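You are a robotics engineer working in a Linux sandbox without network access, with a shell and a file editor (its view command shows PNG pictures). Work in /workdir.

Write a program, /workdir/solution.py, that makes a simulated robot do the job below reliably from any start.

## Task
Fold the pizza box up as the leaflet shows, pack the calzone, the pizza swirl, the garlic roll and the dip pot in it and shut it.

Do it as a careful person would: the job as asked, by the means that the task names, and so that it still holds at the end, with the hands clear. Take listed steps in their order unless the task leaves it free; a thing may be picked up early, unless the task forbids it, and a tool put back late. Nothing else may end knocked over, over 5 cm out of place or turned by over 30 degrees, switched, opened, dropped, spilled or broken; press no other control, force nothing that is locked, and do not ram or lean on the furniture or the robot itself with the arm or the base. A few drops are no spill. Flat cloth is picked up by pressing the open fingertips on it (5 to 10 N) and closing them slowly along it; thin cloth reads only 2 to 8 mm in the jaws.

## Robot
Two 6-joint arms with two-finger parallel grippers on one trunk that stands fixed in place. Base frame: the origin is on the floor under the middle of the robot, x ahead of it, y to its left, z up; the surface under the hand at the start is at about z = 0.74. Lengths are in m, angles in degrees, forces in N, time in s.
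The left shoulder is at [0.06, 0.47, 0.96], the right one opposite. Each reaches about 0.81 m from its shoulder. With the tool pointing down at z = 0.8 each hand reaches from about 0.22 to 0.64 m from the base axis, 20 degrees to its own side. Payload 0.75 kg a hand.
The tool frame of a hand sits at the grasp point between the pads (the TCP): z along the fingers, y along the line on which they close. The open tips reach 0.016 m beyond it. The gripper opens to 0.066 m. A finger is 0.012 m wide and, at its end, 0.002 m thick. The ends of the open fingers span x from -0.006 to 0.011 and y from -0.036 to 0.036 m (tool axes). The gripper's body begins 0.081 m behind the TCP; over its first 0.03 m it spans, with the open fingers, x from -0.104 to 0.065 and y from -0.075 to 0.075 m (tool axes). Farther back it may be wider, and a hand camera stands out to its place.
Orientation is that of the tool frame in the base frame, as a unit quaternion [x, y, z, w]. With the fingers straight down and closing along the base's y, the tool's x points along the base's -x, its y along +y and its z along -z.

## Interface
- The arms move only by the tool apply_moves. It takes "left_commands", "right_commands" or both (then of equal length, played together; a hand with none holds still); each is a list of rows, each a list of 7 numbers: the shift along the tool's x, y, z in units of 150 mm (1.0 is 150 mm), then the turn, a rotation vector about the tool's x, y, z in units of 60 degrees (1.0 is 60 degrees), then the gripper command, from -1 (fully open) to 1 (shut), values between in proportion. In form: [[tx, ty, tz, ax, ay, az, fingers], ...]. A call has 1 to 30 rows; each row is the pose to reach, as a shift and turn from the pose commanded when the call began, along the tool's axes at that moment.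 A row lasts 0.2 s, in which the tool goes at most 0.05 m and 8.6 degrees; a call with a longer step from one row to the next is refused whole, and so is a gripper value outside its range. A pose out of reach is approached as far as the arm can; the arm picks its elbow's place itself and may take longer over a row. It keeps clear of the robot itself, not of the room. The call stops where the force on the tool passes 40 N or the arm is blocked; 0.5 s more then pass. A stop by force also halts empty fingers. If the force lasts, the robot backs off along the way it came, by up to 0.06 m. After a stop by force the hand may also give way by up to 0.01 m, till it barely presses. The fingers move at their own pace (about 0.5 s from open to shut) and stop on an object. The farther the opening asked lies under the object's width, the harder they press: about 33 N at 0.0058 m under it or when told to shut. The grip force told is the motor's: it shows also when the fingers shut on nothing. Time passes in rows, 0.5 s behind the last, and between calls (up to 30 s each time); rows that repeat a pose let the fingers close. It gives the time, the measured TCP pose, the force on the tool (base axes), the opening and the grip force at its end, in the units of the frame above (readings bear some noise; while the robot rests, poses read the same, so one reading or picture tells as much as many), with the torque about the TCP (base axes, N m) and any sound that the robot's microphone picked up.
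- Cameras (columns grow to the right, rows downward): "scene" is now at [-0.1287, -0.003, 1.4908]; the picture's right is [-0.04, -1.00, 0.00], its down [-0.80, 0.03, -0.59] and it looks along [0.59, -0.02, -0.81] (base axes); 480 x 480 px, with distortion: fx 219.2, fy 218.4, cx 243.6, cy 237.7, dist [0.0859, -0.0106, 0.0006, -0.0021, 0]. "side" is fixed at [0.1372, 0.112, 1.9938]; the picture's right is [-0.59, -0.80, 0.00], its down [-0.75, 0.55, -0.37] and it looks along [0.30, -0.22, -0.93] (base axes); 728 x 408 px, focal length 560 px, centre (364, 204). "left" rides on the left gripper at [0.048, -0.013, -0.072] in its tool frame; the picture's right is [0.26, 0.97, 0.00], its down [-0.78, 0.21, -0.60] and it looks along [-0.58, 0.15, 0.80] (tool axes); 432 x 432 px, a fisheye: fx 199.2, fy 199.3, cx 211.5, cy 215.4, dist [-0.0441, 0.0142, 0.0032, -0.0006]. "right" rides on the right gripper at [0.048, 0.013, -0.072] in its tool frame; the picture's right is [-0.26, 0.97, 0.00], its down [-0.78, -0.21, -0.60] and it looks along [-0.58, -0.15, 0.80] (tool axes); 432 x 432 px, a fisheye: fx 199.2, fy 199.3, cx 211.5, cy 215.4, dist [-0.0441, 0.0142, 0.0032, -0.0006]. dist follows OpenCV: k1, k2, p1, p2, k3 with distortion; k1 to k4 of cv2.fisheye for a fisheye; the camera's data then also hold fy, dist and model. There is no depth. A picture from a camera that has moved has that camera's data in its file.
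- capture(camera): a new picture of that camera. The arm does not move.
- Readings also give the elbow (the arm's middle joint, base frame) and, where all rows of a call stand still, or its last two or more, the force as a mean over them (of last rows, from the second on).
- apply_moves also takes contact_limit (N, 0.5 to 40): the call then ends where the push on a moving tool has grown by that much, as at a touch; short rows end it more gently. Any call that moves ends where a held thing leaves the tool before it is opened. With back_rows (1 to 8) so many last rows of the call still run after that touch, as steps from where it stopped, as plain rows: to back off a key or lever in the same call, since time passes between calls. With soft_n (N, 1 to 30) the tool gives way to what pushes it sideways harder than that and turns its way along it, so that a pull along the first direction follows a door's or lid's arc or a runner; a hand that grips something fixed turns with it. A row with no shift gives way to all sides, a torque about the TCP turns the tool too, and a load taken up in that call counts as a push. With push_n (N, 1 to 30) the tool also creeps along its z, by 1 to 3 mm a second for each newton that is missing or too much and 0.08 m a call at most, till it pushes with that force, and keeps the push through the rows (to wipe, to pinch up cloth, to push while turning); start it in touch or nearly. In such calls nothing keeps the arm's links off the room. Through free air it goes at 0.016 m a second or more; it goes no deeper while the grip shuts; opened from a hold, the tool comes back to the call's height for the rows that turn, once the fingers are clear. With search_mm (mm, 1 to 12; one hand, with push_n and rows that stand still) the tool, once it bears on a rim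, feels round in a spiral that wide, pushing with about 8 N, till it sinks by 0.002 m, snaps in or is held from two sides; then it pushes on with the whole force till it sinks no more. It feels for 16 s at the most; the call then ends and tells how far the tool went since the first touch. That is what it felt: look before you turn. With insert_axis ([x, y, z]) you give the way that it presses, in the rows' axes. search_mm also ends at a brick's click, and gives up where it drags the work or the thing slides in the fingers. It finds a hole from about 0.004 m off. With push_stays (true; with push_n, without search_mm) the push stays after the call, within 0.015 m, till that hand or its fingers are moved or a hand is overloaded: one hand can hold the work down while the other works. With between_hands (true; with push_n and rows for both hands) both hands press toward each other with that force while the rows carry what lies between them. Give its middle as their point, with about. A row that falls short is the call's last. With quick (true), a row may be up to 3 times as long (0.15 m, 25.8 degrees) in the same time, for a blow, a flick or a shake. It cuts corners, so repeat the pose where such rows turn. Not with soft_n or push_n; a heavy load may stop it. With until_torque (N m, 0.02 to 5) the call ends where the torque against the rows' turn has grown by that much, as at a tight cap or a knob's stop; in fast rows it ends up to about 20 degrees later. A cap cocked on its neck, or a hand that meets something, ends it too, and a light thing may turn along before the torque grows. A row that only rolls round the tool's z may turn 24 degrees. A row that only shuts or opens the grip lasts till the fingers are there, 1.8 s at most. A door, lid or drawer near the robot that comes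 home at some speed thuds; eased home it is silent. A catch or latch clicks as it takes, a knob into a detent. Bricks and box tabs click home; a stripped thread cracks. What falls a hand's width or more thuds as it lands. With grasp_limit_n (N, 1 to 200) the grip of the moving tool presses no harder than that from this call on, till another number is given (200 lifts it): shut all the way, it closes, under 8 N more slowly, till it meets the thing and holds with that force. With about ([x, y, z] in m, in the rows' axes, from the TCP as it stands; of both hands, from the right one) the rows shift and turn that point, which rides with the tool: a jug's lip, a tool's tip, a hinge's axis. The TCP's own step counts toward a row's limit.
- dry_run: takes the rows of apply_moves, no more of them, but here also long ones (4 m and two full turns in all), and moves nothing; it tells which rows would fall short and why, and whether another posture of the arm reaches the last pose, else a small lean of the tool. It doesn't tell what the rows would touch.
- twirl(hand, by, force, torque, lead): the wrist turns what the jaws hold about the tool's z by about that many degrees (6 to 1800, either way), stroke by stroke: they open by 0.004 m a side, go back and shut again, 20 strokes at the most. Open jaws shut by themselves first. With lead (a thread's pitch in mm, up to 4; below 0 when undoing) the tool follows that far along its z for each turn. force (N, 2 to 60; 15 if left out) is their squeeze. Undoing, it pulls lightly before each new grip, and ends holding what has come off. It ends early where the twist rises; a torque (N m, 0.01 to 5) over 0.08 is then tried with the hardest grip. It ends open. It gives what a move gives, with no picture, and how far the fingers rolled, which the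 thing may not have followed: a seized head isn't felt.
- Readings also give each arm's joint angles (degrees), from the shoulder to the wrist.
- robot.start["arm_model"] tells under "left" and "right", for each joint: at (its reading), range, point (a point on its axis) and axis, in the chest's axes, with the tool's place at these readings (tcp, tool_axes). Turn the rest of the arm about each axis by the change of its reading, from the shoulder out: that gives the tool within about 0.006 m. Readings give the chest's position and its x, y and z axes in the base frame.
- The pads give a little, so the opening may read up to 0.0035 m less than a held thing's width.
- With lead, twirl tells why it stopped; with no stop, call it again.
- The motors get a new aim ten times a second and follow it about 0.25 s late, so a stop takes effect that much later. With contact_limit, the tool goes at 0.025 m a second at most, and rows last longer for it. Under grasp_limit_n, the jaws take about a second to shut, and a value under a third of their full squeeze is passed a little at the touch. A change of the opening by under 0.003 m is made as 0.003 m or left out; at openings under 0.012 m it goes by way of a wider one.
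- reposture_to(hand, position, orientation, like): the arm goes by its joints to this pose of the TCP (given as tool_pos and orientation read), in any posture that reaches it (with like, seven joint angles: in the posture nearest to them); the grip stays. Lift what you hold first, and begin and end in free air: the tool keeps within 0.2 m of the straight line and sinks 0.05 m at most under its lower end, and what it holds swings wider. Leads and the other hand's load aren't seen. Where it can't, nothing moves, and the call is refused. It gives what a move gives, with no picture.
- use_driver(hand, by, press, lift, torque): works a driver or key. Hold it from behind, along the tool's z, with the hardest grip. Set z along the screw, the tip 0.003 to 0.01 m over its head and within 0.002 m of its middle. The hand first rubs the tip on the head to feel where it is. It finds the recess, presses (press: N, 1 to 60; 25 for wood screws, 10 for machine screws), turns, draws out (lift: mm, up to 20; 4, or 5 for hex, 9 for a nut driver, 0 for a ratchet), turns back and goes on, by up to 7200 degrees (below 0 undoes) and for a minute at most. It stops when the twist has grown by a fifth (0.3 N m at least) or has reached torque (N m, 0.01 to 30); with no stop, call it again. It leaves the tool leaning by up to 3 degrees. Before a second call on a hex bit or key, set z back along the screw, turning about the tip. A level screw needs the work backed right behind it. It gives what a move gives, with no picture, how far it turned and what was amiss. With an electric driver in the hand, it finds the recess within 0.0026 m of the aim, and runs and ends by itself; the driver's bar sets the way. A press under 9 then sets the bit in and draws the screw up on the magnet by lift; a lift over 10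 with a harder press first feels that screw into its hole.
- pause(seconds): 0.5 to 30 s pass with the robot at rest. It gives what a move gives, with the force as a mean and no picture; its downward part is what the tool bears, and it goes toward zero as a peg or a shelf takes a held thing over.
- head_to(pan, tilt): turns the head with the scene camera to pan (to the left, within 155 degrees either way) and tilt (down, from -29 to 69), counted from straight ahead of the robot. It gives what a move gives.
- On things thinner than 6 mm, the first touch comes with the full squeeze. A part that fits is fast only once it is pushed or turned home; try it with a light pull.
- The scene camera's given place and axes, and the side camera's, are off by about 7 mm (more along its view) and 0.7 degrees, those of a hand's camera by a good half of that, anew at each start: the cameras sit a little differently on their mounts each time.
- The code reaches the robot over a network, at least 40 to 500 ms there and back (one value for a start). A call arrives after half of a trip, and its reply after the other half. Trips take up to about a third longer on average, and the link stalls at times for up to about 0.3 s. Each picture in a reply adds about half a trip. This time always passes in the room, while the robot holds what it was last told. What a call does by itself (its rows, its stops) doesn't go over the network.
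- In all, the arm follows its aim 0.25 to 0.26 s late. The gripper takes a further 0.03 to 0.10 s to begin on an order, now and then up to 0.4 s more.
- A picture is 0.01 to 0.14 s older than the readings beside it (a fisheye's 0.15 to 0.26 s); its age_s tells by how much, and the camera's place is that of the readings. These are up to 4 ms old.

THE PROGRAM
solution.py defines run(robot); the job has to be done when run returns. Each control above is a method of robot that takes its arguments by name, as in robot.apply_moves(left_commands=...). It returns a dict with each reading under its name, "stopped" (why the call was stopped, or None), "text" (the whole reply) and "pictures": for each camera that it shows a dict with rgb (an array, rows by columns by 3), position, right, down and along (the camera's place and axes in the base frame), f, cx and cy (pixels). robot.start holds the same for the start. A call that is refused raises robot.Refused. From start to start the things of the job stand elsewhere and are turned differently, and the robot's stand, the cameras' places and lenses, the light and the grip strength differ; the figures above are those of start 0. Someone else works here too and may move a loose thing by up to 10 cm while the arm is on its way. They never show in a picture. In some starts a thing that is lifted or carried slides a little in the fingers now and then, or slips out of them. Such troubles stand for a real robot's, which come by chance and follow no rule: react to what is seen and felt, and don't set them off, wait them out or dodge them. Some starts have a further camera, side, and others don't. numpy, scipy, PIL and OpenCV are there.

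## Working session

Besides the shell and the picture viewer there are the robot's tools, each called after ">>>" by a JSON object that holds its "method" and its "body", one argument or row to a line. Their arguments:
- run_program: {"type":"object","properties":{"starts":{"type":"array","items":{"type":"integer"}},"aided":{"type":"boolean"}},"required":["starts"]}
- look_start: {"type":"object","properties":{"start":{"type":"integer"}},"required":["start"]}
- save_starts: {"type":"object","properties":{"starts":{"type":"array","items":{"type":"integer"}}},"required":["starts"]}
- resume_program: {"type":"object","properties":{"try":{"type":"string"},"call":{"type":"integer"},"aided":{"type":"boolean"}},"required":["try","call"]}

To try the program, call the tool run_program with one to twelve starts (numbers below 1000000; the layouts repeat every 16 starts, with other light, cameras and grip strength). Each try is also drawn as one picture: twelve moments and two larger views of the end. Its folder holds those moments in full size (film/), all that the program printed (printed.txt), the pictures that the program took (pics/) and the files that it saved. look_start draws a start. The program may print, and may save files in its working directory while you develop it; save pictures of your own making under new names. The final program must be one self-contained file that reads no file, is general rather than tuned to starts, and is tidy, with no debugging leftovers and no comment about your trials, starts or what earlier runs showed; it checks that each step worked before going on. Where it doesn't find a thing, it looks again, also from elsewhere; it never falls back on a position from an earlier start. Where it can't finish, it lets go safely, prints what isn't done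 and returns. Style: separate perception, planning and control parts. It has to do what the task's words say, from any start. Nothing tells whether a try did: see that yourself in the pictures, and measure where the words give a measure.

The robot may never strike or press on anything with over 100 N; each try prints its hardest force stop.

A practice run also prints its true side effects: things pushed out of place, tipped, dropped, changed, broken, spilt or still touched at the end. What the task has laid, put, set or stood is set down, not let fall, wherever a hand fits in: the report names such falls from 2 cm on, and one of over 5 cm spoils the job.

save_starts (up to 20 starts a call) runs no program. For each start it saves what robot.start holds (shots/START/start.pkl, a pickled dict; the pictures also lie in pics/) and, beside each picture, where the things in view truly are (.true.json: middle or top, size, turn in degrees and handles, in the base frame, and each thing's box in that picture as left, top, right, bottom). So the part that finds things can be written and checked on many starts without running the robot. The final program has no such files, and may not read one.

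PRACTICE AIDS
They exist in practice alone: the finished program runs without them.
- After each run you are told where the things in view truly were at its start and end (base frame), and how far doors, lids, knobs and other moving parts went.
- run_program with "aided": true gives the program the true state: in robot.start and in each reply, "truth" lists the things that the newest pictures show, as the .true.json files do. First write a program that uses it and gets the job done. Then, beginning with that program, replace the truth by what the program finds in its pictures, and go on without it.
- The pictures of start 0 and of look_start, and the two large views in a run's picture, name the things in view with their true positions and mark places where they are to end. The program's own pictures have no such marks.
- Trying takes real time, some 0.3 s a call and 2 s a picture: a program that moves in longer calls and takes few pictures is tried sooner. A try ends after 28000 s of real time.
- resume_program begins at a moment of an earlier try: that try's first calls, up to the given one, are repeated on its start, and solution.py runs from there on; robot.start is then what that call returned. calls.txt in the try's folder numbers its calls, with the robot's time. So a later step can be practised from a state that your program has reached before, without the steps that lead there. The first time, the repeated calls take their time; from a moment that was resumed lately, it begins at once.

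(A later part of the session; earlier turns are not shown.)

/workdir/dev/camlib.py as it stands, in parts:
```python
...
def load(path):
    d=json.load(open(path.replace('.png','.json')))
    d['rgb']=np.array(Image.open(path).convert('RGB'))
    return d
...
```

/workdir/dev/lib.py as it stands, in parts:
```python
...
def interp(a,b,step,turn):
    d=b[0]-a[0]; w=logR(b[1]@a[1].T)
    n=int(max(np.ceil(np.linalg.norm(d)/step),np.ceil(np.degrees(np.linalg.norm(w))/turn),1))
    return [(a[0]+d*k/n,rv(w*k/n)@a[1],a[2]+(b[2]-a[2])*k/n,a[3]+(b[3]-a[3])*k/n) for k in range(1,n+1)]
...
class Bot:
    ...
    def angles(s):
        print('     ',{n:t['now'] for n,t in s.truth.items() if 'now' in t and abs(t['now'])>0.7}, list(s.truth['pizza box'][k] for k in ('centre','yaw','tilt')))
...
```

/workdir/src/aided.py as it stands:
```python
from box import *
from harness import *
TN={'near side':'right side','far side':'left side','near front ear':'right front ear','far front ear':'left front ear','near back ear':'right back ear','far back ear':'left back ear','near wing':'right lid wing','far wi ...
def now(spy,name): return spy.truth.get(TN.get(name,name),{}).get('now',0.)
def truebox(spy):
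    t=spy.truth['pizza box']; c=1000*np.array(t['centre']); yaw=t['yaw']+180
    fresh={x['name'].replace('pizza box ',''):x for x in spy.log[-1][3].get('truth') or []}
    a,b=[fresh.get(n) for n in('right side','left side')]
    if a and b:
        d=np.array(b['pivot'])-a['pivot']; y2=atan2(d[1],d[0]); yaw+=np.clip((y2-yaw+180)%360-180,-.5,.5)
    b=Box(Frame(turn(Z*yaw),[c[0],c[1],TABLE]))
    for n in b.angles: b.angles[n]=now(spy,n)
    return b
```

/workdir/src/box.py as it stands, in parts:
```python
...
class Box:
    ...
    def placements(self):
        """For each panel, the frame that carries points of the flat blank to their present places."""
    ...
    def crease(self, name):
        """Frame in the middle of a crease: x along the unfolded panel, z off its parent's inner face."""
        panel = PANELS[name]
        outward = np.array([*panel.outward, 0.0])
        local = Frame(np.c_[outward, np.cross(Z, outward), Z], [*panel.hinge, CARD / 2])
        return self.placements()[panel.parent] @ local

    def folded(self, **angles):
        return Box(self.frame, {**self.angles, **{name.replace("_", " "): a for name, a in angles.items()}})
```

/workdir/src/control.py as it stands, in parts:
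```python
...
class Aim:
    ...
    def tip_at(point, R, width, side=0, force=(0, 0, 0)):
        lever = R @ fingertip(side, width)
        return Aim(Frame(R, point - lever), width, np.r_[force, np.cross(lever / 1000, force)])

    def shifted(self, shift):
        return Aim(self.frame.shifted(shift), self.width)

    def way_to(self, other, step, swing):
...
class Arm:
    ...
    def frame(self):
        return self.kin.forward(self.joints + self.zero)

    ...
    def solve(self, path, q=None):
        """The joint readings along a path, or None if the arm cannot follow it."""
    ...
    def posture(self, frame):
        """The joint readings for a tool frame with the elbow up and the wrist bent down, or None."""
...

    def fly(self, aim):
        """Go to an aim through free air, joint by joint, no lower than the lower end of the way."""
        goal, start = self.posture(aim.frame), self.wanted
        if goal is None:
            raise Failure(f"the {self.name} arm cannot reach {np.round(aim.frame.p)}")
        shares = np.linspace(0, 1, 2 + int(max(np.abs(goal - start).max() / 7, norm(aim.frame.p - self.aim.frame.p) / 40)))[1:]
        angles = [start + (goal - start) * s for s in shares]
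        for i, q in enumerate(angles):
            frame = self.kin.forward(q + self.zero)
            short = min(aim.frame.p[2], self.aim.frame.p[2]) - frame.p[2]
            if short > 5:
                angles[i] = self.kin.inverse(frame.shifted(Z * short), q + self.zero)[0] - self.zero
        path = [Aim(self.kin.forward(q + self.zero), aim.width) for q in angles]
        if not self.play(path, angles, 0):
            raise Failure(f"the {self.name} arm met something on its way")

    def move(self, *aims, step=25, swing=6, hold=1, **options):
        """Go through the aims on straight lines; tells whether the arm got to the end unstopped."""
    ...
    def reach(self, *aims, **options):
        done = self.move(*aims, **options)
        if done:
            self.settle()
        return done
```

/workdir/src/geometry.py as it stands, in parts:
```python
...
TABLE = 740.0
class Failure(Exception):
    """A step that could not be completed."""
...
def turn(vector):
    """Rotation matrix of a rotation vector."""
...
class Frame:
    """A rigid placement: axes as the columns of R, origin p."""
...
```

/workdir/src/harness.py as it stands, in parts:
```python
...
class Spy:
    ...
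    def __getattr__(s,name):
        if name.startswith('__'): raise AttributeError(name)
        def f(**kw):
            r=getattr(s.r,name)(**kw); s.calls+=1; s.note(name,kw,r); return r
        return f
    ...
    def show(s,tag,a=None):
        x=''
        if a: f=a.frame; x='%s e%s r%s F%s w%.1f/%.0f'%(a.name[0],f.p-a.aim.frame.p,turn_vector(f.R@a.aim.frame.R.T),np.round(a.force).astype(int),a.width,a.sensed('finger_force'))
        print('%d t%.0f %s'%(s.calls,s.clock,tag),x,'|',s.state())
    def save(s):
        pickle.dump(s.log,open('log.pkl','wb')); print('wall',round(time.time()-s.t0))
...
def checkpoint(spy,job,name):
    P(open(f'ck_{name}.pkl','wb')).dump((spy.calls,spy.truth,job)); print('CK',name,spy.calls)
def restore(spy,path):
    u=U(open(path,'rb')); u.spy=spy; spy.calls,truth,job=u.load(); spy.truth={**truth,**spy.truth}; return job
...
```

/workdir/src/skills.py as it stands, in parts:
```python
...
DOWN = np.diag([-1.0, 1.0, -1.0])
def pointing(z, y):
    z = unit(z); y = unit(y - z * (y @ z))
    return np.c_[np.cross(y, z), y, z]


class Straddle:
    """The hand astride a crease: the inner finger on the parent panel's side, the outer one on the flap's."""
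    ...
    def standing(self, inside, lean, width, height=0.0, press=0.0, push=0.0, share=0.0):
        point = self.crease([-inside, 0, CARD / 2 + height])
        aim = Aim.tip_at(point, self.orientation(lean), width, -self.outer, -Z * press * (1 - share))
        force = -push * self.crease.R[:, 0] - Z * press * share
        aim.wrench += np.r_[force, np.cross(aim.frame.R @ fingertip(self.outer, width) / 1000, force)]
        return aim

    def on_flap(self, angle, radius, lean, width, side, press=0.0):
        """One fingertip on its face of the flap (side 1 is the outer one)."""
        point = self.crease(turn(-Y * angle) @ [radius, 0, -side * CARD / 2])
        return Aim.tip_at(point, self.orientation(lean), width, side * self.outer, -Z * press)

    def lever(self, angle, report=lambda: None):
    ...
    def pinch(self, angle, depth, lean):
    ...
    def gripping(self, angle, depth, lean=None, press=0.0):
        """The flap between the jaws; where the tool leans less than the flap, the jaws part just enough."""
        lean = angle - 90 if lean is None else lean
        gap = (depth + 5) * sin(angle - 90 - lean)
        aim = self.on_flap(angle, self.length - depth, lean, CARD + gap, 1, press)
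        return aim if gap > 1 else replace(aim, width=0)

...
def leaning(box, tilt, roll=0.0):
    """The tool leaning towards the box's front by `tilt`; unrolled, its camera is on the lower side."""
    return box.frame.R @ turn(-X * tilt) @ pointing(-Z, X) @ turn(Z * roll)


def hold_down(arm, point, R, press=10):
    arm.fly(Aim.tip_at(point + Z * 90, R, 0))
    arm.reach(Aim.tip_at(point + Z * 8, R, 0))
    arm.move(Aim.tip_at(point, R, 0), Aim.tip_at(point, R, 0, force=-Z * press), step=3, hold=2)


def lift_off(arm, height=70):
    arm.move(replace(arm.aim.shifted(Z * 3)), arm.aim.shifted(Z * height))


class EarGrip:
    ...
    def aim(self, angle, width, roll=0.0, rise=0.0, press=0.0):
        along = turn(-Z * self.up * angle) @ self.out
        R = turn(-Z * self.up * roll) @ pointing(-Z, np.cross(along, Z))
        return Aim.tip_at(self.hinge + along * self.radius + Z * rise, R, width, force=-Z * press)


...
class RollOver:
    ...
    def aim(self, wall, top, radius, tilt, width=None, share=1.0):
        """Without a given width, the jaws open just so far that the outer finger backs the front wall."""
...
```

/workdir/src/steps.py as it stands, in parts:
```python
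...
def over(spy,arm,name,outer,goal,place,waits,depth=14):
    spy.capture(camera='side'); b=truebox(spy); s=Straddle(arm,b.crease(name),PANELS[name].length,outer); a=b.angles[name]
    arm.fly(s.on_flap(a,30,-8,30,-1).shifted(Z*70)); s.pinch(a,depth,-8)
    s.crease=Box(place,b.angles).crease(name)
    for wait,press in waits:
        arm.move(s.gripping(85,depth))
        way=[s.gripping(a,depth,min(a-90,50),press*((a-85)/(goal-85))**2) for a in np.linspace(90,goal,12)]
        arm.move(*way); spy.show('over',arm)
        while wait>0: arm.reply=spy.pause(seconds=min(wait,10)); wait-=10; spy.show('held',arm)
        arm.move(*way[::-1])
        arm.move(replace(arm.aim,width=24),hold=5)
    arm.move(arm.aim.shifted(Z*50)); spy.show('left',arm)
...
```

View /workdir/runs/036_start9/pics/530_side.png

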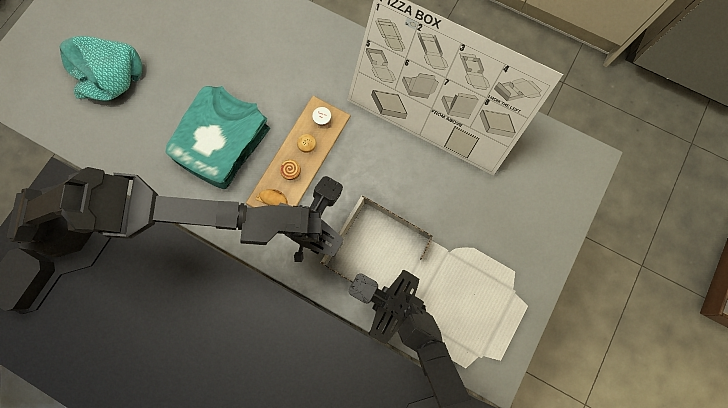

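```bash
cd /workdir; cat > solution.py <<'E'
import sys; sys.path.insert(0,'/workdir/src')
from steps import *
def run(robot):
    spy=Spy(robot)
    try: go(spy)
    finally: spy.save()
def go(spy):
    L,R=restore(spy,'/workdir/runs/036_start9/ck_c.pkl'); spy.capture(camera='side')
    b=truebox(spy)
    R.move(replace(R.aim,width=20,wrench=np.zeros(6)),hold=3); R.move(R.aim.shifted([0,0,60])); R.fly(Aim.tip_at(np.array([300,-400,TABLE+200]),DOWN,0)); spy.capture(camera='side'); spy.show('R off',R)
    b=truebox(spy)
    for u in (-50,50):
        Rr=leaning(b,15,-90); p=b.frame([u,93,51.5])
        hold_down(L,p,Rr,8); spy.show('press 8',L)
        for f in (16,25):
            L.move(Aim.tip_at(p,Rr,0,force=-Z*f),hold=4); spy.show('press %d'%f,L)
        lift_off(L,40); spy.capture(camera='side'); spy.show('off',L)
        # squeeze
        p=b.frame([u,93,12]); Rr=leaning(b,0,-90)
        if L.posture(Aim.tip_at(p,Rr,0).frame) is None: print('no reach'); continue
        L.fly(Aim.tip_at(p+Z*70,Rr,24)); L.reach(Aim.tip_at(p,Rr,24)); L.move(Aim.tip_at(p,Rr,0),hold=5); spy.show('squeeze',L)
        L.move(Aim.tip_at(p,Rr,0,force=-Z*15),hold=5); spy.show('squeeze+press',L); spy.capture(camera='left')
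        L.move(Aim.tip_at(p,Rr,24),hold=3); L.move(Aim.tip_at(p+Z*70,Rr,24)); spy.capture(camera='side'); spy.show('off',L)
    checkpoint(spy,(L,R),'a')
    for u in (-40,40):
        Rr=b.frame.R@turn(X*30)@pointing(-Z,X)@turn(Z*180)
        a=Aim.tip_at(b.frame([u,60,40]),Rr,66)
        for roll in (0,180):
            a=Aim.tip_at(b.frame([u,50,40]),Rr@turn(Z*roll),66)
            if R.posture(a.frame) is not None:
                R.fly(a.shifted(Z*60)); R.move(a); spy.capture(camera='right'); R.move(a.shifted(Z*60)); break
E

```

```text
(no output)
```

>>> {"method": "resume_program", "body": {
  "try": "036_start9",
  "call": 468,
  "aided": true
}}

```text
start 9: the program crashed; ended at 1043 s after 24 calls; force stops 0; side effects: none; picture: runs/037_start9/film.png
truly, at the start (base frame, m): pizza box middle [0.403, -0.21, 0.741], turned 172.0 degrees; calzone middle [0.349, 0.12, 0.762], turned -84.0 degrees; pizza box inside top [0.403, -0.211, 0.743], turned 172.0 degrees; pizza swirl middle [0.429, 0.12, 0.76], turned -50.0 degrees; garlic roll middle [0.509, 0.121, 0.762], turned -90.0 degrees; dip pot middle [0.587, 0.122, 0.762], turned -80.0 degrees; cooling board middle [0.469, 0.121, 0.745], turned -90.0 degrees; folded class t-shirt middle [0.426, 0.323, 0.791], turned -90.0 degrees; pizza box right front ear middle [0.307, -0.072, 0.741], turned to -0.0 degrees (shut 90.0, open 0.0); folded class t-shirt middle [0.428, 0.33, 0.771], turned -89.0 degrees; pizza box right side middle [0.289, -0.193, 0.741], turned to 0.0 degrees (shut 90.0, open 0.0); pizza box inner wall middle [0.429, -0.036, 0.741], turned to 0.0 degrees (shut 90.0, open 0.0); folded class t-shirt middle [0.416, 0.324, 0.75], turned -91.0 degrees; pizza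 box wall top middle [0.425, -0.063, 0.741], turned to -0.0 degrees (shut 90.0, open 0.0); pizza box front wall middle [0.421, -0.09, 0.741], turned to -0.0 degrees (shut 90.0, open 0.0); pizza box right back ear middle [0.272, -0.312, 0.741], turned to 0.0 degrees (shut 90.0, open 0.0)
truly, at the end (base frame, m): pizza box middle [0.355, -0.161, 0.741], turned 178.0 degrees; calzone middle [0.348, 0.122, 0.762], turned -84.0 degrees; pizza box inside top [0.355, -0.162, 0.743], turned 178.0 degrees; pizza swirl middle [0.428, 0.122, 0.76], turned -50.0 degrees; garlic roll middle [0.508, 0.123, 0.762], turned -90.0 degrees; dip pot middle [0.586, 0.123, 0.762], turned -80.0 degrees; pizza box wall top middle [0.358, -0.067, 0.79], turned to 83.9 degrees (shut 90.0, open 0.0); pizza box right front ear middle [0.296, -0.065, 0.766], turned to 89.6 degrees (shut 90.0, open 0.0); pizza box inner wall middle [0.358, -0.071, 0.767], turned to 95.2 degrees (shut 90.0, open 0.0); pizza box front wall middle [0.358, -0.064, 0.766], turned to 89.4 degrees (shut 90.0, open 0.0); pizza box right side middle [0.263, -0.157, 0.766], turned to 89.0 degrees (shut 90.0, open 0.0); pizza box left side middle [0.446, -0.164, 0.766], turned to 89.6 degrees (shut 90.0, open 0.0); pizza box right back ear middle [0.286, -0.254, 0.766], turned to 84.9 degrees (shut 90.0, open 0.0); pizza box lid middle [0.346, -0.397, 0.741], turned to 0.0 degrees (shut 90.0, open 0.0); pizza box right lid wing middle [0.241, -0.396, 0.745], turned to 10.3 degrees (shut 90.0, open 0.0); pizza box left back ear middle [0.416, -0.258, 0.766], turned to 85.2 degrees (shut 90.0, open 0.0)
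truly, parts that move: pizza box right front ear turns from 90 (shut) to 0 (open) degrees: -0 at the start, -0 to 90.1 on the way, 89.6 at the end; pizza box right side turns from 90 (shut) to 0 (open) degrees: 0 at the start, 0 to 90 on the way, 89 at the end; pizza box inner wall turns from 90 (shut) to 0 (open) degrees: 0 at the start, 0 to 108 on the way, 95.2 at the end; pizza box wall top turns from 90 (shut) to 0 (open) degrees: -0 at the start, -0 to 97.7 on the way, 83.9 at the end; pizza box front wall turns from 90 (shut) to 0 (open) degrees: -0 at the start, -0 to 90.6 on the way, 89.4 at the end; pizza box right back ear turns from 90 (shut) to 0 (open) degrees: 0 at the start, 0 to 84.9 on the way, 84.9 at the end; pizza box back wall turns from 90 (shut) to 0 (open) degrees: 1 at the start, -0.4 to 1 on the way, -0 at the end; pizza box left back ear turns from 90 (shut) to 0 (open) degrees: 85.2 at the start, 85.2 to 85.2 on the way, 85.2 at the end
473 t1018 R off r e[-1.5  1.8  1.8] r[ 1.6 -0.2  0.3] F[ 0  0 -5] w0.0/24 | fS=90 fBE=85 fFE=90 FW=90 WT=76 IW=103 nS=89 fW=6 nBE=85 nFE=90 nW=10 box 355 -162 741 yaw -2 tilt 0
  TEXT 478 heard: click, click
478 t1025 press 8 l e[-4.3 -0.5 -0.3] r[ 0.4 -0.3 -0.5] F[ 2 -4 11] w0.0/22 | fS=90 fBE=85 fFE=90 FW=90 WT=82 IW=97 nS=89 fW=6 nBE=85 nFE=90 nW=10 FL=5 box 355 -162 741 yaw -2 tilt 0
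479 t1027 press 16 l e[-4.3  0.3  0. ] r[ 0.9 -0.7 -1. ] F[-2  4 15] w0.0/22 | fS=90 fBE=85 fFE=90 FW=89 WT=82 IW=97 nS=89 fW=6 nBE=85 nFE=90 nW=10 FL=5 box 355 -162 743 yaw -2 tilt 1
480 t1028 press 25 l e[-4.4  0.4 -0.2] r[ 1.2 -1.5 -1.6] F[  4 -10  23] w0.0/22 | fS=90 fBE=85 fFE=90 FW=89 WT=84 IW=95 nS=89 fW=6 nBE=85 nFE=90 nW=10 FL=5 box 355 -162 743 yaw -2 tilt 1
482 t1030 off l e[ -7.1   0.4 -12.8] r[ 1.4  0.1 -1. ] F[ 0 -1 -5] w0.0/22 | fS=90 fBE=85 fFE=90 FW=89 WT=85 IW=95 nS=89 fW=6 nBE=85 nFE=90 nW=10 FL=5 box 354 -161 742 yaw -2 tilt 0
487 t1038 squeeze l e[-0.8  2.6 -3. ] r[0.7 0.5 0.1] F[-5 10  1] w8.2/30 | fS=90 fBE=85 fFE=90 FW=90 WT=85 IW=96 nS=89 fW=6 nBE=85 nFE=90 nW=10 FL=5 box 355 -161 746 yaw -2 tilt 0
488 t1040 squeeze+press l e[-1.3  3.6 -8. ] r[0.8 0.5 0.1] F[-1  2  8] w8.2/30 | fS=90 fBE=85 fFE=90 FW=90 WT=85 IW=96 nS=89 fW=6 nBE=85 nFE=90 nW=10 FL=5 box 355 -159 741 yaw -2 tilt 0
492 t1043 off l e[ -0.6   3.5 -12.7] r[1.  0.8 0.1] F[ 0 -1 -4] w24.1/0 | fS=90 fBE=85 fFE=90 FW=89 WT=84 IW=95 nS=89 fW=6 nBE=85 nFE=90 nW=10 FL=5 box 355 -161 741 yaw -2 tilt 0
wall 15
Traceback (most recent call last):
  File "solution.py", line 5, in run
    try: go(spy)
         ~~^^^^^
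  File "solution.py", line 14, in go
    hold_down(L,p,Rr,8); spy.show('press 8',L)
    ~~~~~~~~~^^^^^^^^^^
  File "/workdir/src/skills.py", line 106, in hold_down
    arm.fly(Aim.tip_at(point + Z * 90, R, 0))
    ~~~~~~~^^^^^^^^^^^^^^^^^^^^^^^^^^^^^^^^^^
  File "/workdir/src/control.py", line 123, in fly
    raise Failure(f"the {self.name} arm cannot reach {np.round(aim.frame.p)}")
geometry.Failure: the left arm cannot reach [411. -67. 897.]
```

```bash
cd /workdir; cat >> src/steps.py <<'E'
def levers(spy,arm,name,outer,goal=44):
    for k in range(7):
        spy.capture(camera='side'); b=truebox(spy); ang=b.angles[name]
        if ang>goal: return
        s=Straddle(arm,b.crease(name),PANELS[name].length,outer)
        if k==0: arm.fly(s.standing(18,0,60,80))
        s.lever(ang); spy.show('lever '+name)
    raise Failure('lever')
E
cat > solution.py <<'E'
import sys; sys.path.insert(0,'/workdir/src')
from steps import *
def run(robot):
    spy=Spy(robot)
    try: go(spy)
    finally: spy.save()
def go(spy):
    L,R=restore(spy,'/workdir/runs/036_start9/ck_c.pkl'); spy.capture(camera='side')
    b=truebox(spy)
    hold_down(L,b.frame([-30,93,51.5]),leaning(b,25,-90),12); spy.show('press',L); lift_off(L,60)
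    L.fly(Aim.tip_at(np.array([300,200,TABLE+200]),DOWN,0))
    R.move(R.aim.shifted([35,-10,2])); R.move(replace(R.aim,width=20),hold=3); R.move(R.aim.shifted([0,0,60]))
    checkpoint(spy,(L,R),'a')
    place=Frame(np.eye(3),[395,-170,TABLE])
    levers(spy,R,'far wing',-1)
    over(spy,R,'far wing',-1,146,place,[(20,14)]); checkpoint(spy,(L,R),'b')
    levers(spy,R,'near wing',1)
    over(spy,R,'near wing',1,146,place,[(20,14)]); checkpoint(spy,(L,R),'c')
    spy.capture(camera='side'); b=truebox(spy)
    for outer in (1,-1):
        print(outer,R.posture(Straddle(R,b.crease('flap'),39,outer).standing(18,0,60,80).frame))
    levers(spy,R,'flap',1); checkpoint(spy,(L,R),'d'); spy.capture(camera='side')
E
sed -i "s/^        print('%d t%.0f %s'%(s.calls,s.clock,tag),x,'|',s.state())/        st=s.state(); w=st.split(' box ')[0].split(); new=[k for k in w if k not in getattr(s,'_w',[])]; s._w=w\n        print('%d t%.0f %s'%(s.calls,s.clock,tag),x,'|',' '.join(new),'box',st.split(' box ')[-1])/; s/        if name.startswith('__'): raise/        if name.startswith('_'): raise/" src/harness.py; grep -n "_w" src/harness.py
```

```text
28:        st=s.state(); w=st.split(' box ')[0].split(); new=[k for k in w if k not in getattr(s,'_w',[])]; s._w=w
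```

>>> {"method": "resume_program", "body": {
  "try": "036_start9",
  "call": 468,
  "aided": true
}}

```text
start 9: the program crashed; ended at 1064 s after 36 calls; force stops 0; side effects: none; picture: runs/038_start9/film.png
truly, at the start (base frame, m): pizza box middle [0.403, -0.21, 0.741], turned 172.0 degrees; calzone middle [0.349, 0.12, 0.762], turned -84.0 degrees; pizza box inside top [0.403, -0.211, 0.743], turned 172.0 degrees; pizza swirl middle [0.429, 0.12, 0.76], turned -50.0 degrees; garlic roll middle [0.509, 0.121, 0.762], turned -90.0 degrees; dip pot middle [0.587, 0.122, 0.762], turned -80.0 degrees; cooling board middle [0.469, 0.121, 0.745], turned -90.0 degrees; folded class t-shirt middle [0.426, 0.323, 0.791], turned -90.0 degrees; pizza box right front ear middle [0.307, -0.072, 0.741], turned to -0.0 degrees (shut 90.0, open 0.0); folded class t-shirt middle [0.428, 0.33, 0.771], turned -89.0 degrees; pizza box right side middle [0.289, -0.193, 0.741], turned to 0.0 degrees (shut 90.0, open 0.0); pizza box inner wall middle [0.429, -0.036, 0.741], turned to 0.0 degrees (shut 90.0, open 0.0); folded class t-shirt middle [0.416, 0.324, 0.75], turned -91.0 degrees; pizza box wall top middle [0.425, -0.063, 0.741], turned to -0.0 degrees (shut 90.0, open 0.0); pizza box front wall middle [0.421, -0.09, 0.741], turned to -0.0 degrees (shut 90.0, open 0.0); pizza box right back ear middle [0.272, -0.312, 0.741], turned to 0.0 degrees (shut 90.0, open 0.0)
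truly, at the end (base frame, m): pizza box middle [0.375, -0.165, 0.741], turned 178.0 degrees; calzone middle [0.348, 0.122, 0.762], turned -84.0 degrees; pizza box inside top [0.375, -0.167, 0.743], turned 178.0 degrees; pizza swirl middle [0.428, 0.122, 0.76], turned -50.0 degrees; garlic roll middle [0.508, 0.123, 0.762], turned -90.0 degrees; dip pot middle [0.586, 0.123, 0.762], turned -80.0 degrees; pizza box left lid wing middle [0.471, -0.408, 0.749], turned to 23.7 degrees (shut 90.0, open 0.0); pizza box lid middle [0.367, -0.401, 0.742], turned to -0.0 degrees (shut 90.0, open 0.0); pizza box lid flap middle [0.364, -0.512, 0.743], turned to 5.4 degrees (shut 90.0, open 0.0); pizza box left back ear middle [0.437, -0.263, 0.766], turned to 85.2 degrees (shut 90.0, open 0.0); pizza box back wall middle [0.371, -0.286, 0.742], turned to 0.0 degrees (shut 90.0, open 0.0); pizza box right lid wing middle [0.262, -0.401, 0.745], turned to 10.3 degrees (shut 90.0, open 0.0); pizza box right back ear middle [0.308, -0.259, 0.765], turned to 84.8 degrees (shut 90.0, open 0.0); folded class t-shirt middle [0.426, 0.323, 0.791], turned -90.0 degrees; pizza box left side middle [0.467, -0.168, 0.766], turned to 89.6 degrees (shut 90.0, open 0.0); folded class t-shirt middle [0.428, 0.33, 0.771], turned -89.0 degrees
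truly, parts that move: pizza box right front ear turns from 90 (shut) to 0 (open) degrees: -0 at the start, -0 to -0 on the way, -0 at the end; pizza box right side turns from 90 (shut) to 0 (open) degrees: 0 at the start, 0 to 90.1 on the way, 90.1 at the end; pizza box inner wall turns from 90 (shut) to 0 (open) degrees: 0 at the start, 0 to 103.3 on the way, 98.5 at the end; pizza box wall top turns from 90 (shut) to 0 (open) degrees: -0 at the start, -0 to 80.6 on the way, 80.6 at the end; pizza box front wall turns from 90 (shut) to 0 (open) degrees: -0 at the start, -0 to 89.6 on the way, 89.5 at the end; pizza box right back ear turns from 90 (shut) to 0 (open) degrees: 0 at the start, 0 to 84.8 on the way, 84.8 at the end; pizza box back wall turns from 90 (shut) to 0 (open) degrees: 0.2 at the start, -0.1 to 0.2 on the way, 0 at the end; pizza box left back ear turns from 90 (shut) to 0 (open) degrees: 85.2 at the start, 85.2 to 85.2 on the way, 85.2 at the end
  TEXT 474 heard: click, click
474 t1019 press l e[-0.2  0.3 -0.2] r[ 0.5 -1.1 -1.3] F[-2  0 12] w0.0/22 | fS=90 fBE=85 fFE=90 FW=89 WT=81 IW=98 nS=89 fW=6 nBE=85 nFE=90 nW=10 box 355 -162 741 yaw -2 tilt 0
CK a 479
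wall 25
Traceback (most recent call last):
  File "solution.py", line 5, in run
    try: go(spy)
         ~~^^^^^
  File "solution.py", line 15, in go
    levers(spy,R,'far wing',-1)
    ~~~~~~^^^^^^^^^^^^^^^^^^^^^
  File "/workdir/src/steps.py", line 34, in levers
    s.lever(ang); spy.show('lever '+name)
    ~~~~~~~^^^^^
  File "/workdir/src/skills.py", line 57, in lever
    arm.move(self.standing(inside, lean, width, 2), self.standing(inside, lean / 2, width, 8), step=4, hold=0)
    ~~~~~~~~^^^^^^^^^^^^^^^^^^^^^^^^^^^^^^^^^^^^^^^^^^^^^^^^^^^^^^^^^^^^^^^^^^^^^^^^^^^^^^^^^^^^^^^^^^^^^^^^^^
  File "/workdir/src/control.py", line 142, in move
    raise Failure(f"the {self.name} arm cannot reach {np.round(aims[-1].frame.p)}")
geometry.Failure: the right arm cannot reach [ 472. -419.  774.]
```

```bash
cd /workdir; python3 - <<'E'
import pickle
l=pickle.load(open('runs/038_start9/log.pkl','rb'))
for c,n,kw,r in l[-24:]:
    t={x['name']:x for x in r.get('truth') or []}
    print(c,n,r.get('right_joint angles'),r.get('right_grip_width'),r.get('right_ft_force'),t.get('pizza box left lid wing',{}).get('now'))
E
```

```text
481 apply_moves [7.1, 24.1, 0.0, 100.6, 0.1, 55.6, -77.7] 0.0598 [-8.4, -1.2, 0.9] 6.1
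482 apply_moves [7.1, 33.6, 0.0, 99.3, -1.0, 50.1, -78.5] 0.0629 [-9.9, -0.6, 2.6] 6.1
483 apply_moves [7.3, 33.8, 0.0, 98.8, -1.2, 50.6, -78.5] 0.0629 [-9.1, -2.1, 2.7] 6.1
484 apply_moves [7.3, 33.8, 0.0, 98.8, -1.2, 50.1, -78.5] 0.0629 [8.3, 1.1, -4.4] 6.1
485 apply_moves [7.3, 35.1, 0.0, 99.0, -1.2, 49.0, -78.5] 0.0629 [0.7, 0.8, 3.7] 6.1
486 apply_moves [7.3, 35.1, 0.0, 99.4, -1.6, 48.9, -78.0] 0.0629 [9.4, 2.7, -4.5] 6.1
487 apply_moves [7.3, 35.0, 0.0, 99.5, -1.1, 48.6, -78.5] 0.0629 [9.8, 2.1, -5.5] 6.1
488 apply_moves [7.2, 35.5, 0.0, 100.0, -1.2, 47.2, -78.5] 0.0619 [1.3, 0.9, 23.0] 6.1
489 apply_moves [7.2, 35.5, 0.0, 99.9, -1.2, 47.4, -78.6] 0.0575 [4.2, 0.5, 25.4] 6.1
490 apply_moves [7.1, 34.1, 0.0, 102.4, -0.6, 43.9, -79.3] 0.0571 [10.0, -1.9, 14.5] 9.6
491 apply_moves [7.3, 32.9, 0.0, 104.6, -1.1, 40.7, -78.7] 0.0568 [10.0, -3.8, 14.4] 12.9
492 apply_moves [7.4, 31.4, 0.0, 107.5, -1.5, 36.5, -78.1] 0.0564 [10.5, -2.0, 15.3] 17.1
493 apply_moves [7.6, 30.3, 0.0, 109.6, -2.0, 33.5, -77.2] 0.0561 [10.9, -2.7, 15.2] 20.0
494 apply_moves [7.9, 29.1, 0.0, 112.1, -3.0, 29.7, -75.9] 0.0558 [11.9, -3.1, 17.8] 23.6
495 apply_moves [8.2, 28.0, 0.0, 114.5, -4.3, 26.3, -74.2] 0.0554 [10.4, -1.6, 18.7] 27.0
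496 apply_moves [8.4, 27.1, 0.0, 116.5, -5.9, 22.9, -72.4] 0.0551 [11.4, -2.5, 18.5] 30.3
497 apply_moves [8.7, 26.3, 0.0, 118.6, -8.1, 19.6, -69.7] 0.0547 [12.6, -0.5, 20.0] 33.4
498 apply_moves [9.2, 25.5, 0.0, 120.9, -12.8, 15.8, -64.6] 0.0541 [12.7, -0.6, 18.0] 37.0
499 apply_moves [9.7, 24.9, 0.0, 123.0, -20.5, 12.3, -56.5] 0.0534 [11.2, 1.1, 21.1] 40.7
500 apply_moves [10.4, 24.3, 0.0, 125.3, -39.7, 8.9, -36.7] 0.0527 [3.8, 2.9, 19.3] 44.9
501 apply_moves [10.2, 23.8, 0.0, 127.9, -78.0, 5.5, 1.9] 0.0517 [-8.8, -1.5, 19.8] 49.3
502 apply_moves [10.0, 24.0, 0.0, 129.2, -126.0, 5.1, 50.4] 0.0428 [4.6, -4.6, 10.2] 44.9
503 apply_moves [10.4, 24.1, 0.0, 130.7, -146.1, 8.2, 71.2] 0.0425 [12.9, -6.3, 21.5] 46.0
504 apply_moves [11.0, 23.9, 0.0, 131.5, -146.2, 10.4, 69.2] 0.0408 [6.2, 1.0, -6.2] 23.7
```

```bash
cd /workdir; python3 - <<'E'
import re
s=open('src/control.py').read()
s=s.replace('''    def fly(self, aim):''','''    def ease(self, *aims):
        """How many degrees the joints stay from their limits and from singular postures along a way."""
        path = [aims[0]]
        for aim in aims[1:]:
            path += path[-1].way_to(aim, 30, 6)
        start = self.posture(aims[0].frame)
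        angles = None if start is None else self.solve(path, start)
        if angles is None:
            return -1.0
        q, (low, high) = np.array(angles), self.kin.limits.T
        return float(min((q - low).min() + 8, (high - q).min() + 8, np.abs(q[:, 4]).min(), q[:, 2].min() - 15))

    def fly(self, aim):''')
open('src/control.py','w').write(s)
s=open('src/steps.py').read()
s=s.replace('''        s=Straddle(arm,b.crease(name),PANELS[name].length,outer)
        if k==0''','''        for slant in (0,10,-10,20,-20):
            s=Straddle(arm,b.crease(name),PANELS[name].length,outer,slant); e=arm.ease(s.standing(18,0,60),s.standing(18,33,50))
            if e>13: break
        print('slant',slant,e)
        if k==0''')
s=s.replace('''s=Straddle(arm,b.crease(name),PANELS[name].length,outer); a=b.angles[name]
''','''a=b.angles[name]
    for slant in (0,10,-10,20,-20):
        s=Straddle(arm,Box(place,b.angles).crease(name),PANELS[name].length,outer,slant); e=arm.ease(s.gripping(80,depth),s.gripping(goal,depth,50))
        if e>13: break
    print('slant',slant,e); s.crease=b.crease(name)
''')
open('src/steps.py','w').write(s)
s=open('solution.py').read()
a=s.index("    L,R=restore"); b=s.index("    place=")
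s=s[:a]+"    L,R=restore(spy,'/workdir/runs/038_start9/ck_a.pkl')\n"+s[b:]
open('solution.py','w').write(s)
E
```

```text
(no output)
```

>>> {"method": "resume_program", "body": {
  "try": "038_start9",
  "call": 479,
  "aided": true
}}

```text
start 9: the program crashed; ended at 1343 s after 196 calls; force stops 0; side effects: pizza box lid is still touched; pizza box flap is still touched; picture: runs/039_start9/film.png
truly, at the start (base frame, m): pizza box middle [0.403, -0.21, 0.741], turned 172.0 degrees; calzone middle [0.349, 0.12, 0.762], turned -84.0 degrees; pizza box inside top [0.403, -0.211, 0.743], turned 172.0 degrees; pizza swirl middle [0.429, 0.12, 0.76], turned -50.0 degrees; garlic roll middle [0.509, 0.121, 0.762], turned -90.0 degrees; dip pot middle [0.587, 0.122, 0.762], turned -80.0 degrees; cooling board middle [0.469, 0.121, 0.745], turned -90.0 degrees; folded class t-shirt middle [0.426, 0.323, 0.791], turned -90.0 degrees; pizza box right front ear middle [0.307, -0.072, 0.741], turned to -0.0 degrees (shut 90.0, open 0.0); folded class t-shirt middle [0.428, 0.33, 0.771], turned -89.0 degrees; pizza box right side middle [0.289, -0.193, 0.741], turned to 0.0 degrees (shut 90.0, open 0.0); pizza box inner wall middle [0.429, -0.036, 0.741], turned to 0.0 degrees (shut 90.0, open 0.0); folded class t-shirt middle [0.416, 0.324, 0.75], turned -91.0 degrees; pizza box wall top middle [0.425, -0.063, 0.741], turned to -0.0 degrees (shut 90.0, open 0.0); pizza box front wall middle [0.421, -0.09, 0.741], turned to -0.0 degrees (shut 90.0, open 0.0); pizza box right back ear middle [0.272, -0.312, 0.741], turned to 0.0 degrees (shut 90.0, open 0.0)
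truly, at the end (base frame, m): pizza box middle [0.398, -0.17, 0.741], turned -180.0 degrees; calzone middle [0.348, 0.122, 0.762], turned -84.0 degrees; pizza box inside top [0.398, -0.172, 0.743], turned -180.0 degrees; pizza swirl middle [0.428, 0.122, 0.76], turned -50.0 degrees; garlic roll middle [0.508, 0.123, 0.762], turned -90.0 degrees; dip pot middle [0.586, 0.123, 0.762], turned -80.0 degrees; pizza box lid flap middle [0.399, -0.517, 0.745], turned to 9.4 degrees (shut 90.0, open 0.0); pizza box lid middle [0.399, -0.406, 0.741], turned to -0.0 degrees (shut 90.0, open 0.0); pizza box right lid wing middle [0.312, -0.41, 0.76], turned to 89.0 degrees (shut 90.0, open 0.0); pizza box left lid wing middle [0.486, -0.409, 0.76], turned to 90.3 degrees (shut 90.0, open 0.0); pizza box back wall middle [0.399, -0.291, 0.741], turned to -0.0 degrees (shut 90.0, open 0.0); folded class t-shirt middle [0.426, 0.323, 0.791], turned -90.0 degrees; pizza box right back ear middle [0.334, -0.266, 0.765], turned to 84.9 degrees (shut 90.0, open 0.0); folded class t-shirt middle [0.428, 0.33, 0.771], turned -89.0 degrees; pizza box left back ear middle [0.463, -0.265, 0.766], turned to 85.3 degrees (shut 90.0, open 0.0); folded class t-shirt middle [0.416, 0.324, 0.75], turned -91.0 degrees
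truly, parts that move: pizza box right front ear turns from 90 (shut) to 0 (open) degrees: -0 at the start, -0 to -0 on the way, -0 at the end; pizza box right side turns from 90 (shut) to 0 (open) degrees: 0 at the start, 0 to 90.1 on the way, 90.1 at the end; pizza box inner wall turns from 90 (shut) to 0 (open) degrees: 0 at the start, 0 to 103.3 on the way, 98.5 at the end; pizza box wall top turns from 90 (shut) to 0 (open) degrees: -0 at the start, -0 to 80.6 on the way, 80.6 at the end; pizza box front wall turns from 90 (shut) to 0 (open) degrees: -0 at the start, -0 to 89.6 on the way, 89.5 at the end; pizza box right back ear turns from 90 (shut) to 0 (open) degrees: 0 at the start, 0 to 84.9 on the way, 84.9 at the end; pizza box back wall turns from 90 (shut) to 0 (open) degrees: 0.2 at the start, -0.4 to 0.2 on the way, -0 at the end; pizza box left back ear turns from 90 (shut) to 0 (open) degrees: 85.2 at the start, 85.2 to 85.3 on the way, 85.3 at the end
172603176135
542 t1115 lever far wing  | fW=44 box 382 -150 742 yaw -9 tilt 0
slant 10 24.12578906740087
556 t1133 lever far wing  |  box 377 -149 741 yaw -12 tilt 0
slant 10 25.392983428851302
575 t1157 lever far wing  | fW=59 box 374 -142 742 yaw -15 tilt 0
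slant 10 18.327550294220924
584 t1170 over r e[-1.7  1.3 -4.8] r[ 1.3  1.  -1. ] F[4 0 7] w5.4/20 | fW=158 box 405 -170 742 yaw -2 tilt 0
585 t1181 held r e[-2.   1.3 -4.7] r[ 1.4  1.1 -1. ] F[4 0 6] w5.4/20 |  box 405 -170 742 yaw -2 tilt 0
586 t1192 held r e[-2.1  1.3 -4.6] r[ 1.4  1.1 -1. ] F[4 0 7] w5.4/19 |  box 405 -170 742 yaw -2 tilt 0
589 t1199 left r e[ 0.3 -1.3  0.1] r[ 0.   0.2 -0.6] F[ 3  0 -5] w23.8/0 | fW=90 box 400 -175 742 yaw 0 tilt 0
CK b 589
slant 0 23.070033349715214
611 t1230 lever near wing  | nW=20 box 403 -173 742 yaw 0 tilt 0
slant 0 23.43938689795739
631 t1258 lever near wing  | nW=34 box 411 -171 742 yaw 2 tilt 0
slant 0 25.231574007329492
647 t1278 lever near wing  | nW=51 box 423 -168 741 yaw 4 tilt 0
slant 0 15.55918144298573
657 t1292 over r e[ 6.1 -0.1 -6. ] r[-0.4 -2.1  0.2] F[-8  0 12] w6.1/6 | nW=158 box 403 -172 742 yaw -1 tilt 0
658 t1303 held r e[ 6.3 -0.4 -6.5] r[-0.5 -2.   0.2] F[-6  0 10] w6.5/6 | nW=160 box 403 -172 742 yaw -1 tilt 0
659 t1314 held r e[ 6.4 -0.5 -6.8] r[-0.5 -2.   0.2] F[-4  1  9] w6.5/6 |  box 403 -172 742 yaw 0 tilt 0
662 t1321 left r e[ 1.1 -1.5  2.3] r[-0.4 -0.6  0.2] F[-1 -1 -6] w23.8/0 | nW=89 box 399 -170 742 yaw 0 tilt 0
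CK c 662
1 [ -6.3  11.9 120.5  -1.8  47.9 177.4]
-1 [ -6.2  12.7 119.3  -1.8  48.4  -2.5]
slant -20 -1.0
wall 123
Traceback (most recent call last):
  File "solution.py", line 5, in run
    try: go(spy)
         ~~^^^^^
  File "solution.py", line 17, in go
    levers(spy,R,'flap',1); checkpoint(spy,(L,R),'d'); spy.capture(camera='side')
    ~~~~~~^^^^^^^^^^^^^^^^
  File "/workdir/src/steps.py", line 41, in levers
    s.lever(ang); spy.show('lever '+name)
    ~~~~~~~^^^^^
  File "/workdir/src/skills.py", line 52, in lever
    ok = arm.move(replace(aim, width=floor), swing=1.3 if low else 2, hold=0); report()
  File "/workdir/src/control.py", line 154, in move
    raise Failure(f"the {self.name} arm cannot reach {np.round(aims[-1].frame.p)}")
geometry.Failure: the right arm cannot reach [ 391. -508.  757.]
```

```bash
cd /workdir; cat >> src/steps.py <<'E'
def anchor(spy,L,b,u=-30,tilt=35,press=16):
    hold_down(L,b.frame([u,93,51.5]),leaning(b,tilt,-90),press); spy.show('anchor',L)
def raise_lid(spy,L,R,place):
    spy.capture(camera='side'); b=truebox(spy); at=Frame(p=[0,-25,0]); a=b.angles['far wing']
    s=Straddle(R,b.crease('far wing')@at,39.8,-1,-40)
    def grip(th,la):
        s.crease=Box(place,b.angles).folded(back_wall=th,lid=la).crease('far wing')@at; return s.gripping(90,20)
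    way=[(0,0)]+[(th,min(8,th/2)) for th in range(6,94,6)]+[(93,8)]
    print('ease',R.ease(*[grip(*w) for w in way])); s.crease=b.crease('far wing')@at
    R.fly(s.on_flap(a,20,0,30,-1).shifted(Z*70)); s.pinch(a,20,0); R.reach(grip(0,0)); spy.capture(camera='side'); spy.show('pinched',R)
    anchor(spy,L,truebox(spy))
    for k in range(0,len(way),4):
        R.move(*[grip(*w) for w in way[k:k+4]],hold=0); spy.capture(camera='side'); spy.show(str(way[k:k+4][-1]),R)
    R.reply=spy.pause(seconds=5)
    R.move(*[grip(th,2) for th in range(84,47,-6)]); R.move(replace(R.aim,width=24),hold=4)
    R.move(R.aim.shifted(-R.aim.frame.R[:,2]*50)); lift_off(L,60); spy.capture(camera='side'); spy.show('raised',R)
E
cat > solution.py <<'E'
import sys; sys.path.insert(0,'/workdir/src')
from steps import *
def run(robot):
    spy=Spy(robot)
    try: go(spy)
    finally: spy.save()
def go(spy):
    L,R=restore(spy,'/workdir/runs/039_start9/ck_c.pkl')
    levers(spy,R,'flap',-1); checkpoint(spy,(L,R),'a')
    raise_lid(spy,L,R,Frame(np.eye(3),[345,-140,TABLE])); checkpoint(spy,(L,R),'b')
E
```

```text
(no output)
```

>>> {"method": "resume_program", "body": {
  "try": "039_start9",
  "call": 662,
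  "aided": true
}}

```text
start 9: the program crashed; ended at 1423 s after 71 calls; force stops 0; side effects: pizza box roll is still touched; pizza box left dust is still touched; picture: runs/040_start9/film.png
truly, at the start (base frame, m): pizza box middle [0.403, -0.21, 0.741], turned 172.0 degrees; calzone middle [0.349, 0.12, 0.762], turned -84.0 degrees; pizza box inside top [0.403, -0.211, 0.743], turned 172.0 degrees; pizza swirl middle [0.429, 0.12, 0.76], turned -50.0 degrees; garlic roll middle [0.509, 0.121, 0.762], turned -90.0 degrees; dip pot middle [0.587, 0.122, 0.762], turned -80.0 degrees; cooling board middle [0.469, 0.121, 0.745], turned -90.0 degrees; folded class t-shirt middle [0.426, 0.323, 0.791], turned -90.0 degrees; pizza box right front ear middle [0.307, -0.072, 0.741], turned to -0.0 degrees (shut 90.0, open 0.0); folded class t-shirt middle [0.428, 0.33, 0.771], turned -89.0 degrees; pizza box right side middle [0.289, -0.193, 0.741], turned to 0.0 degrees (shut 90.0, open 0.0); pizza box inner wall middle [0.429, -0.036, 0.741], turned to 0.0 degrees (shut 90.0, open 0.0); folded class t-shirt middle [0.416, 0.324, 0.75], turned -91.0 degrees; pizza box wall top middle [0.425, -0.063, 0.741], turned to -0.0 degrees (shut 90.0, open 0.0); pizza box front wall middle [0.421, -0.09, 0.741], turned to -0.0 degrees (shut 90.0, open 0.0); pizza box right back ear middle [0.272, -0.312, 0.741], turned to 0.0 degrees (shut 90.0, open 0.0)
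truly, at the end (base frame, m): pizza box middle [0.345, -0.14, 0.746], turned -179.0 degrees; calzone middle [0.348, 0.122, 0.762], turned -84.0 degrees; pizza box inside top [0.345, -0.142, 0.747], turned -179.0 degrees; pizza swirl middle [0.428, 0.122, 0.76], turned -50.0 degrees; garlic roll middle [0.508, 0.123, 0.762], turned -90.0 degrees; dip pot middle [0.586, 0.123, 0.762], turned -80.0 degrees; pizza box wall top middle [0.344, -0.045, 0.79], turned to 80.7 degrees (shut 90.0, open 0.0); pizza box front wall middle [0.344, -0.043, 0.766], turned to 89.9 degrees (shut 90.0, open 0.0); pizza box inner wall middle [0.344, -0.05, 0.767], turned to 98.3 degrees (shut 90.0, open 0.0); pizza box left lid wing middle [0.435, -0.273, 0.884], turned to 88.2 degrees (shut 90.0, open 0.0); pizza box lid flap middle [0.348, -0.306, 0.981], turned to 44.8 degrees (shut 90.0, open 0.0); pizza box lid middle [0.347, -0.291, 0.876], turned to 22.7 degrees (shut 90.0, open 0.0); pizza box right side middle [0.254, -0.141, 0.77], turned to 90.1 degrees (shut 90.0, open 0.0); pizza box left side middle [0.437, -0.138, 0.77], turned to 89.4 degrees (shut 90.0, open 0.0); pizza box left back ear middle [0.411, -0.233, 0.774], turned to 86.4 degrees (shut 90.0, open 0.0); pizza box right lid wing middle [0.26, -0.275, 0.884], turned to 89.0 degrees (shut 90.0, open 0.0)
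truly, parts that move: pizza box right front ear turns from 90 (shut) to 0 (open) degrees: -0 at the start, -0 to -0 on the way, -0 at the end; pizza box right side turns from 90 (shut) to 0 (open) degrees: 0 at the start, 0 to 90.1 on the way, 90.1 at the end; pizza box inner wall turns from 90 (shut) to 0 (open) degrees: 0 at the start, 0 to 98.5 on the way, 98.3 at the end; pizza box wall top turns from 90 (shut) to 0 (open) degrees: -0 at the start, -0 to 80.7 on the way, 80.7 at the end; pizza box front wall turns from 90 (shut) to 0 (open) degrees: -0 at the start, -0 to 90.5 on the way, 89.9 at the end; pizza box right back ear turns from 90 (shut) to 0 (open) degrees: 0 at the start, 0 to 84.9 on the way, 84.9 at the end; pizza box back wall turns from 90 (shut) to 0 (open) degrees: 0 at the start, -0.6 to 0 on the way, -0.6 at the end; pizza box left back ear turns from 90 (shut) to 0 (open) degrees: 85.2 at the start, 85.2 to 86.4 on the way, 86.4 at the end
slant 0 34.198217158068566
688 t1361 lever flap  | fS=90 fBE=85 fFE=90 FW=90 WT=81 IW=98 nS=90 fW=90 nBE=85 nFE=90 nW=89 FL=25 box 419 -160 741 yaw -3 tilt 0
slant 0 34.3483280519595
708 t1388 lever flap  | FL=45 box 426 -143 741 yaw -4 tilt 0
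CK a 709
ease -1.0
722 t1408 pinched r e[-1.2  0.6  0.3] r[0.2 0.2 0.3] F[-3  2 -1] w2.0/30 |  box 345 -138 742 yaw 0 tilt 0
727 t1416 anchor l e[-0.5  1.4 -0.9] r[ 1.1 -2.  -2.4] F[ 1  0 14] w0.0/22 | fS=89 box 344 -140 742 yaw 0 tilt 0
729 t1418 (18, 8) r e[-1.2 -1.9 -0.6] r[-0.   0.1 -0.2] F[-1  1 -6] w2.0/31 | LID=13 box 343 -140 743 yaw 0 tilt 1
731 t1421 (42, 8) r e[-0.5 -6.   2.1] r[-0.8 -0.5 -0.6] F[-9 -5 -1] w2.0/30 | fW=89 LID=23 box 344 -140 747 yaw 0 tilt 3
733 t1423 (66, 8) r e[ 2.2 -6.9  3.4] r[-1.  -0.8 -0.8] F[-10  -9   0] w2.0/30 | fBE=86 fW=88 box 345 -140 746 yaw 1 tilt 2
wall 49
Traceback (most recent call last):
  File "solution.py", line 5, in run
    try: go(spy)
         ~~^^^^^
  File "solution.py", line 10, in go
    raise_lid(spy,L,R,Frame(np.eye(3),[345,-140,TABLE])); checkpoint(spy,(L,R),'b')
    ~~~~~~~~~^^^^^^^^^^^^^^^^^^^^^^^^^^^^^^^^^^^^^^^^^^^
  File "/workdir/src/steps.py", line 55, in raise_lid
    R.move(*[grip(*w) for w in way[k:k+4]],hold=0); spy.capture(camera='side'); spy.show(str(way[k:k+4][-1]),R)
    ~~~~~~^^^^^^^^^^^^^^^^^^^^^^^^^^^^^^^^^^^^^^^^
  File "/workdir/src/control.py", line 154, in move
    raise Failure(f"the {self.name} arm cannot reach {np.round(aims[-1].frame.p)}")
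geometry.Failure: the right arm cannot reach [ 431. -184.  922.]
```

```bash
cd /workdir; python3 - <<'E'
s=open('src/steps.py').read()
s=s[:s.index('def raise_lid')]
s+='''def carry(spy,R,name,outer,place):
    spy.capture(camera='side'); b=truebox(spy); a=b.angles[name]
    s=Straddle(R,b.crease(name),PANELS[name].length,outer)
    R.fly(s.on_flap(a,20,0,30,-1).shifted(Z*70)); s.pinch(a,20,0)
    s.crease=Box(place,b.angles).crease(name); R.reach(s.gripping(90,20))
    R.move(replace(R.aim,width=24),hold=4); R.move(R.aim.shifted(Z*60))
def on_lid(b,th,la,s,tilt,flap=None,gap=0,u=0):
    c=b.folded(back_wall=th,lid=la,flap=flap or 0).placements()
    p=c['flap' if flap else 'lid']([u,-144-s,-gap])
    return Aim.tip_at(p,b.frame.R@turn(X*tilt)@DOWN,0)
def raise_lid(spy,L,R):
    spy.capture(camera='side'); b=truebox(spy); a=b.angles['flap']
    hold_down(L,b.frame([-30,15,3]),leaning(b,35,-90),12); spy.show('anchor',L)
    way=[(th,min(8,th/2),202,np.interp(th,[0,30,90],[50,45,30]),a) for th in range(0,91,6)]+[(90,la,202,30,a) for la in (14,20,26,32)]
    print('ease',R.ease(*[on_lid(b,*w) for w in way]))
    first=on_lid(b,*way[0]); back=-b.frame.R[:,1]
    R.fly(first.shifted(back*45+Z*60)); R.reach(first.shifted(back*45)); spy.capture(camera='side'); spy.show('behind',R)
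    for k in range(0,len(way),4):
        R.move(*[on_lid(b,*w) for w in way[k:k+4]],hold=1); spy.capture(camera='side'); spy.capture(camera='scene'); spy.show(str(way[k:k+4][-1][:2]),R)
    R.reply=spy.pause(seconds=5)
    R.move(*[on_lid(b,*w) for w in way[:6:-1]]); R.move(R.aim.shifted(back*30+Z*30))
    lift_off(L,100); spy.capture(camera='side'); spy.capture(camera='scene'); spy.show('raised',R)
'''
open('src/steps.py','w').write(s)
E
cat > solution.py <<'E'
import sys; sys.path.insert(0,'/workdir/src')
from steps import *
def run(robot):
    spy=Spy(robot)
    try: go(spy)
    finally: spy.save()
def go(spy):
    L,R=restore(spy,'/workdir/runs/040_start9/ck_a.pkl')
    carry(spy,R,'far wing',-1,Frame(np.eye(3),[320,-110,TABLE])); checkpoint(spy,(L,R),'a')
    raise_lid(spy,L,R); checkpoint(spy,(L,R),'b')
E
```

```text
(no output)
```

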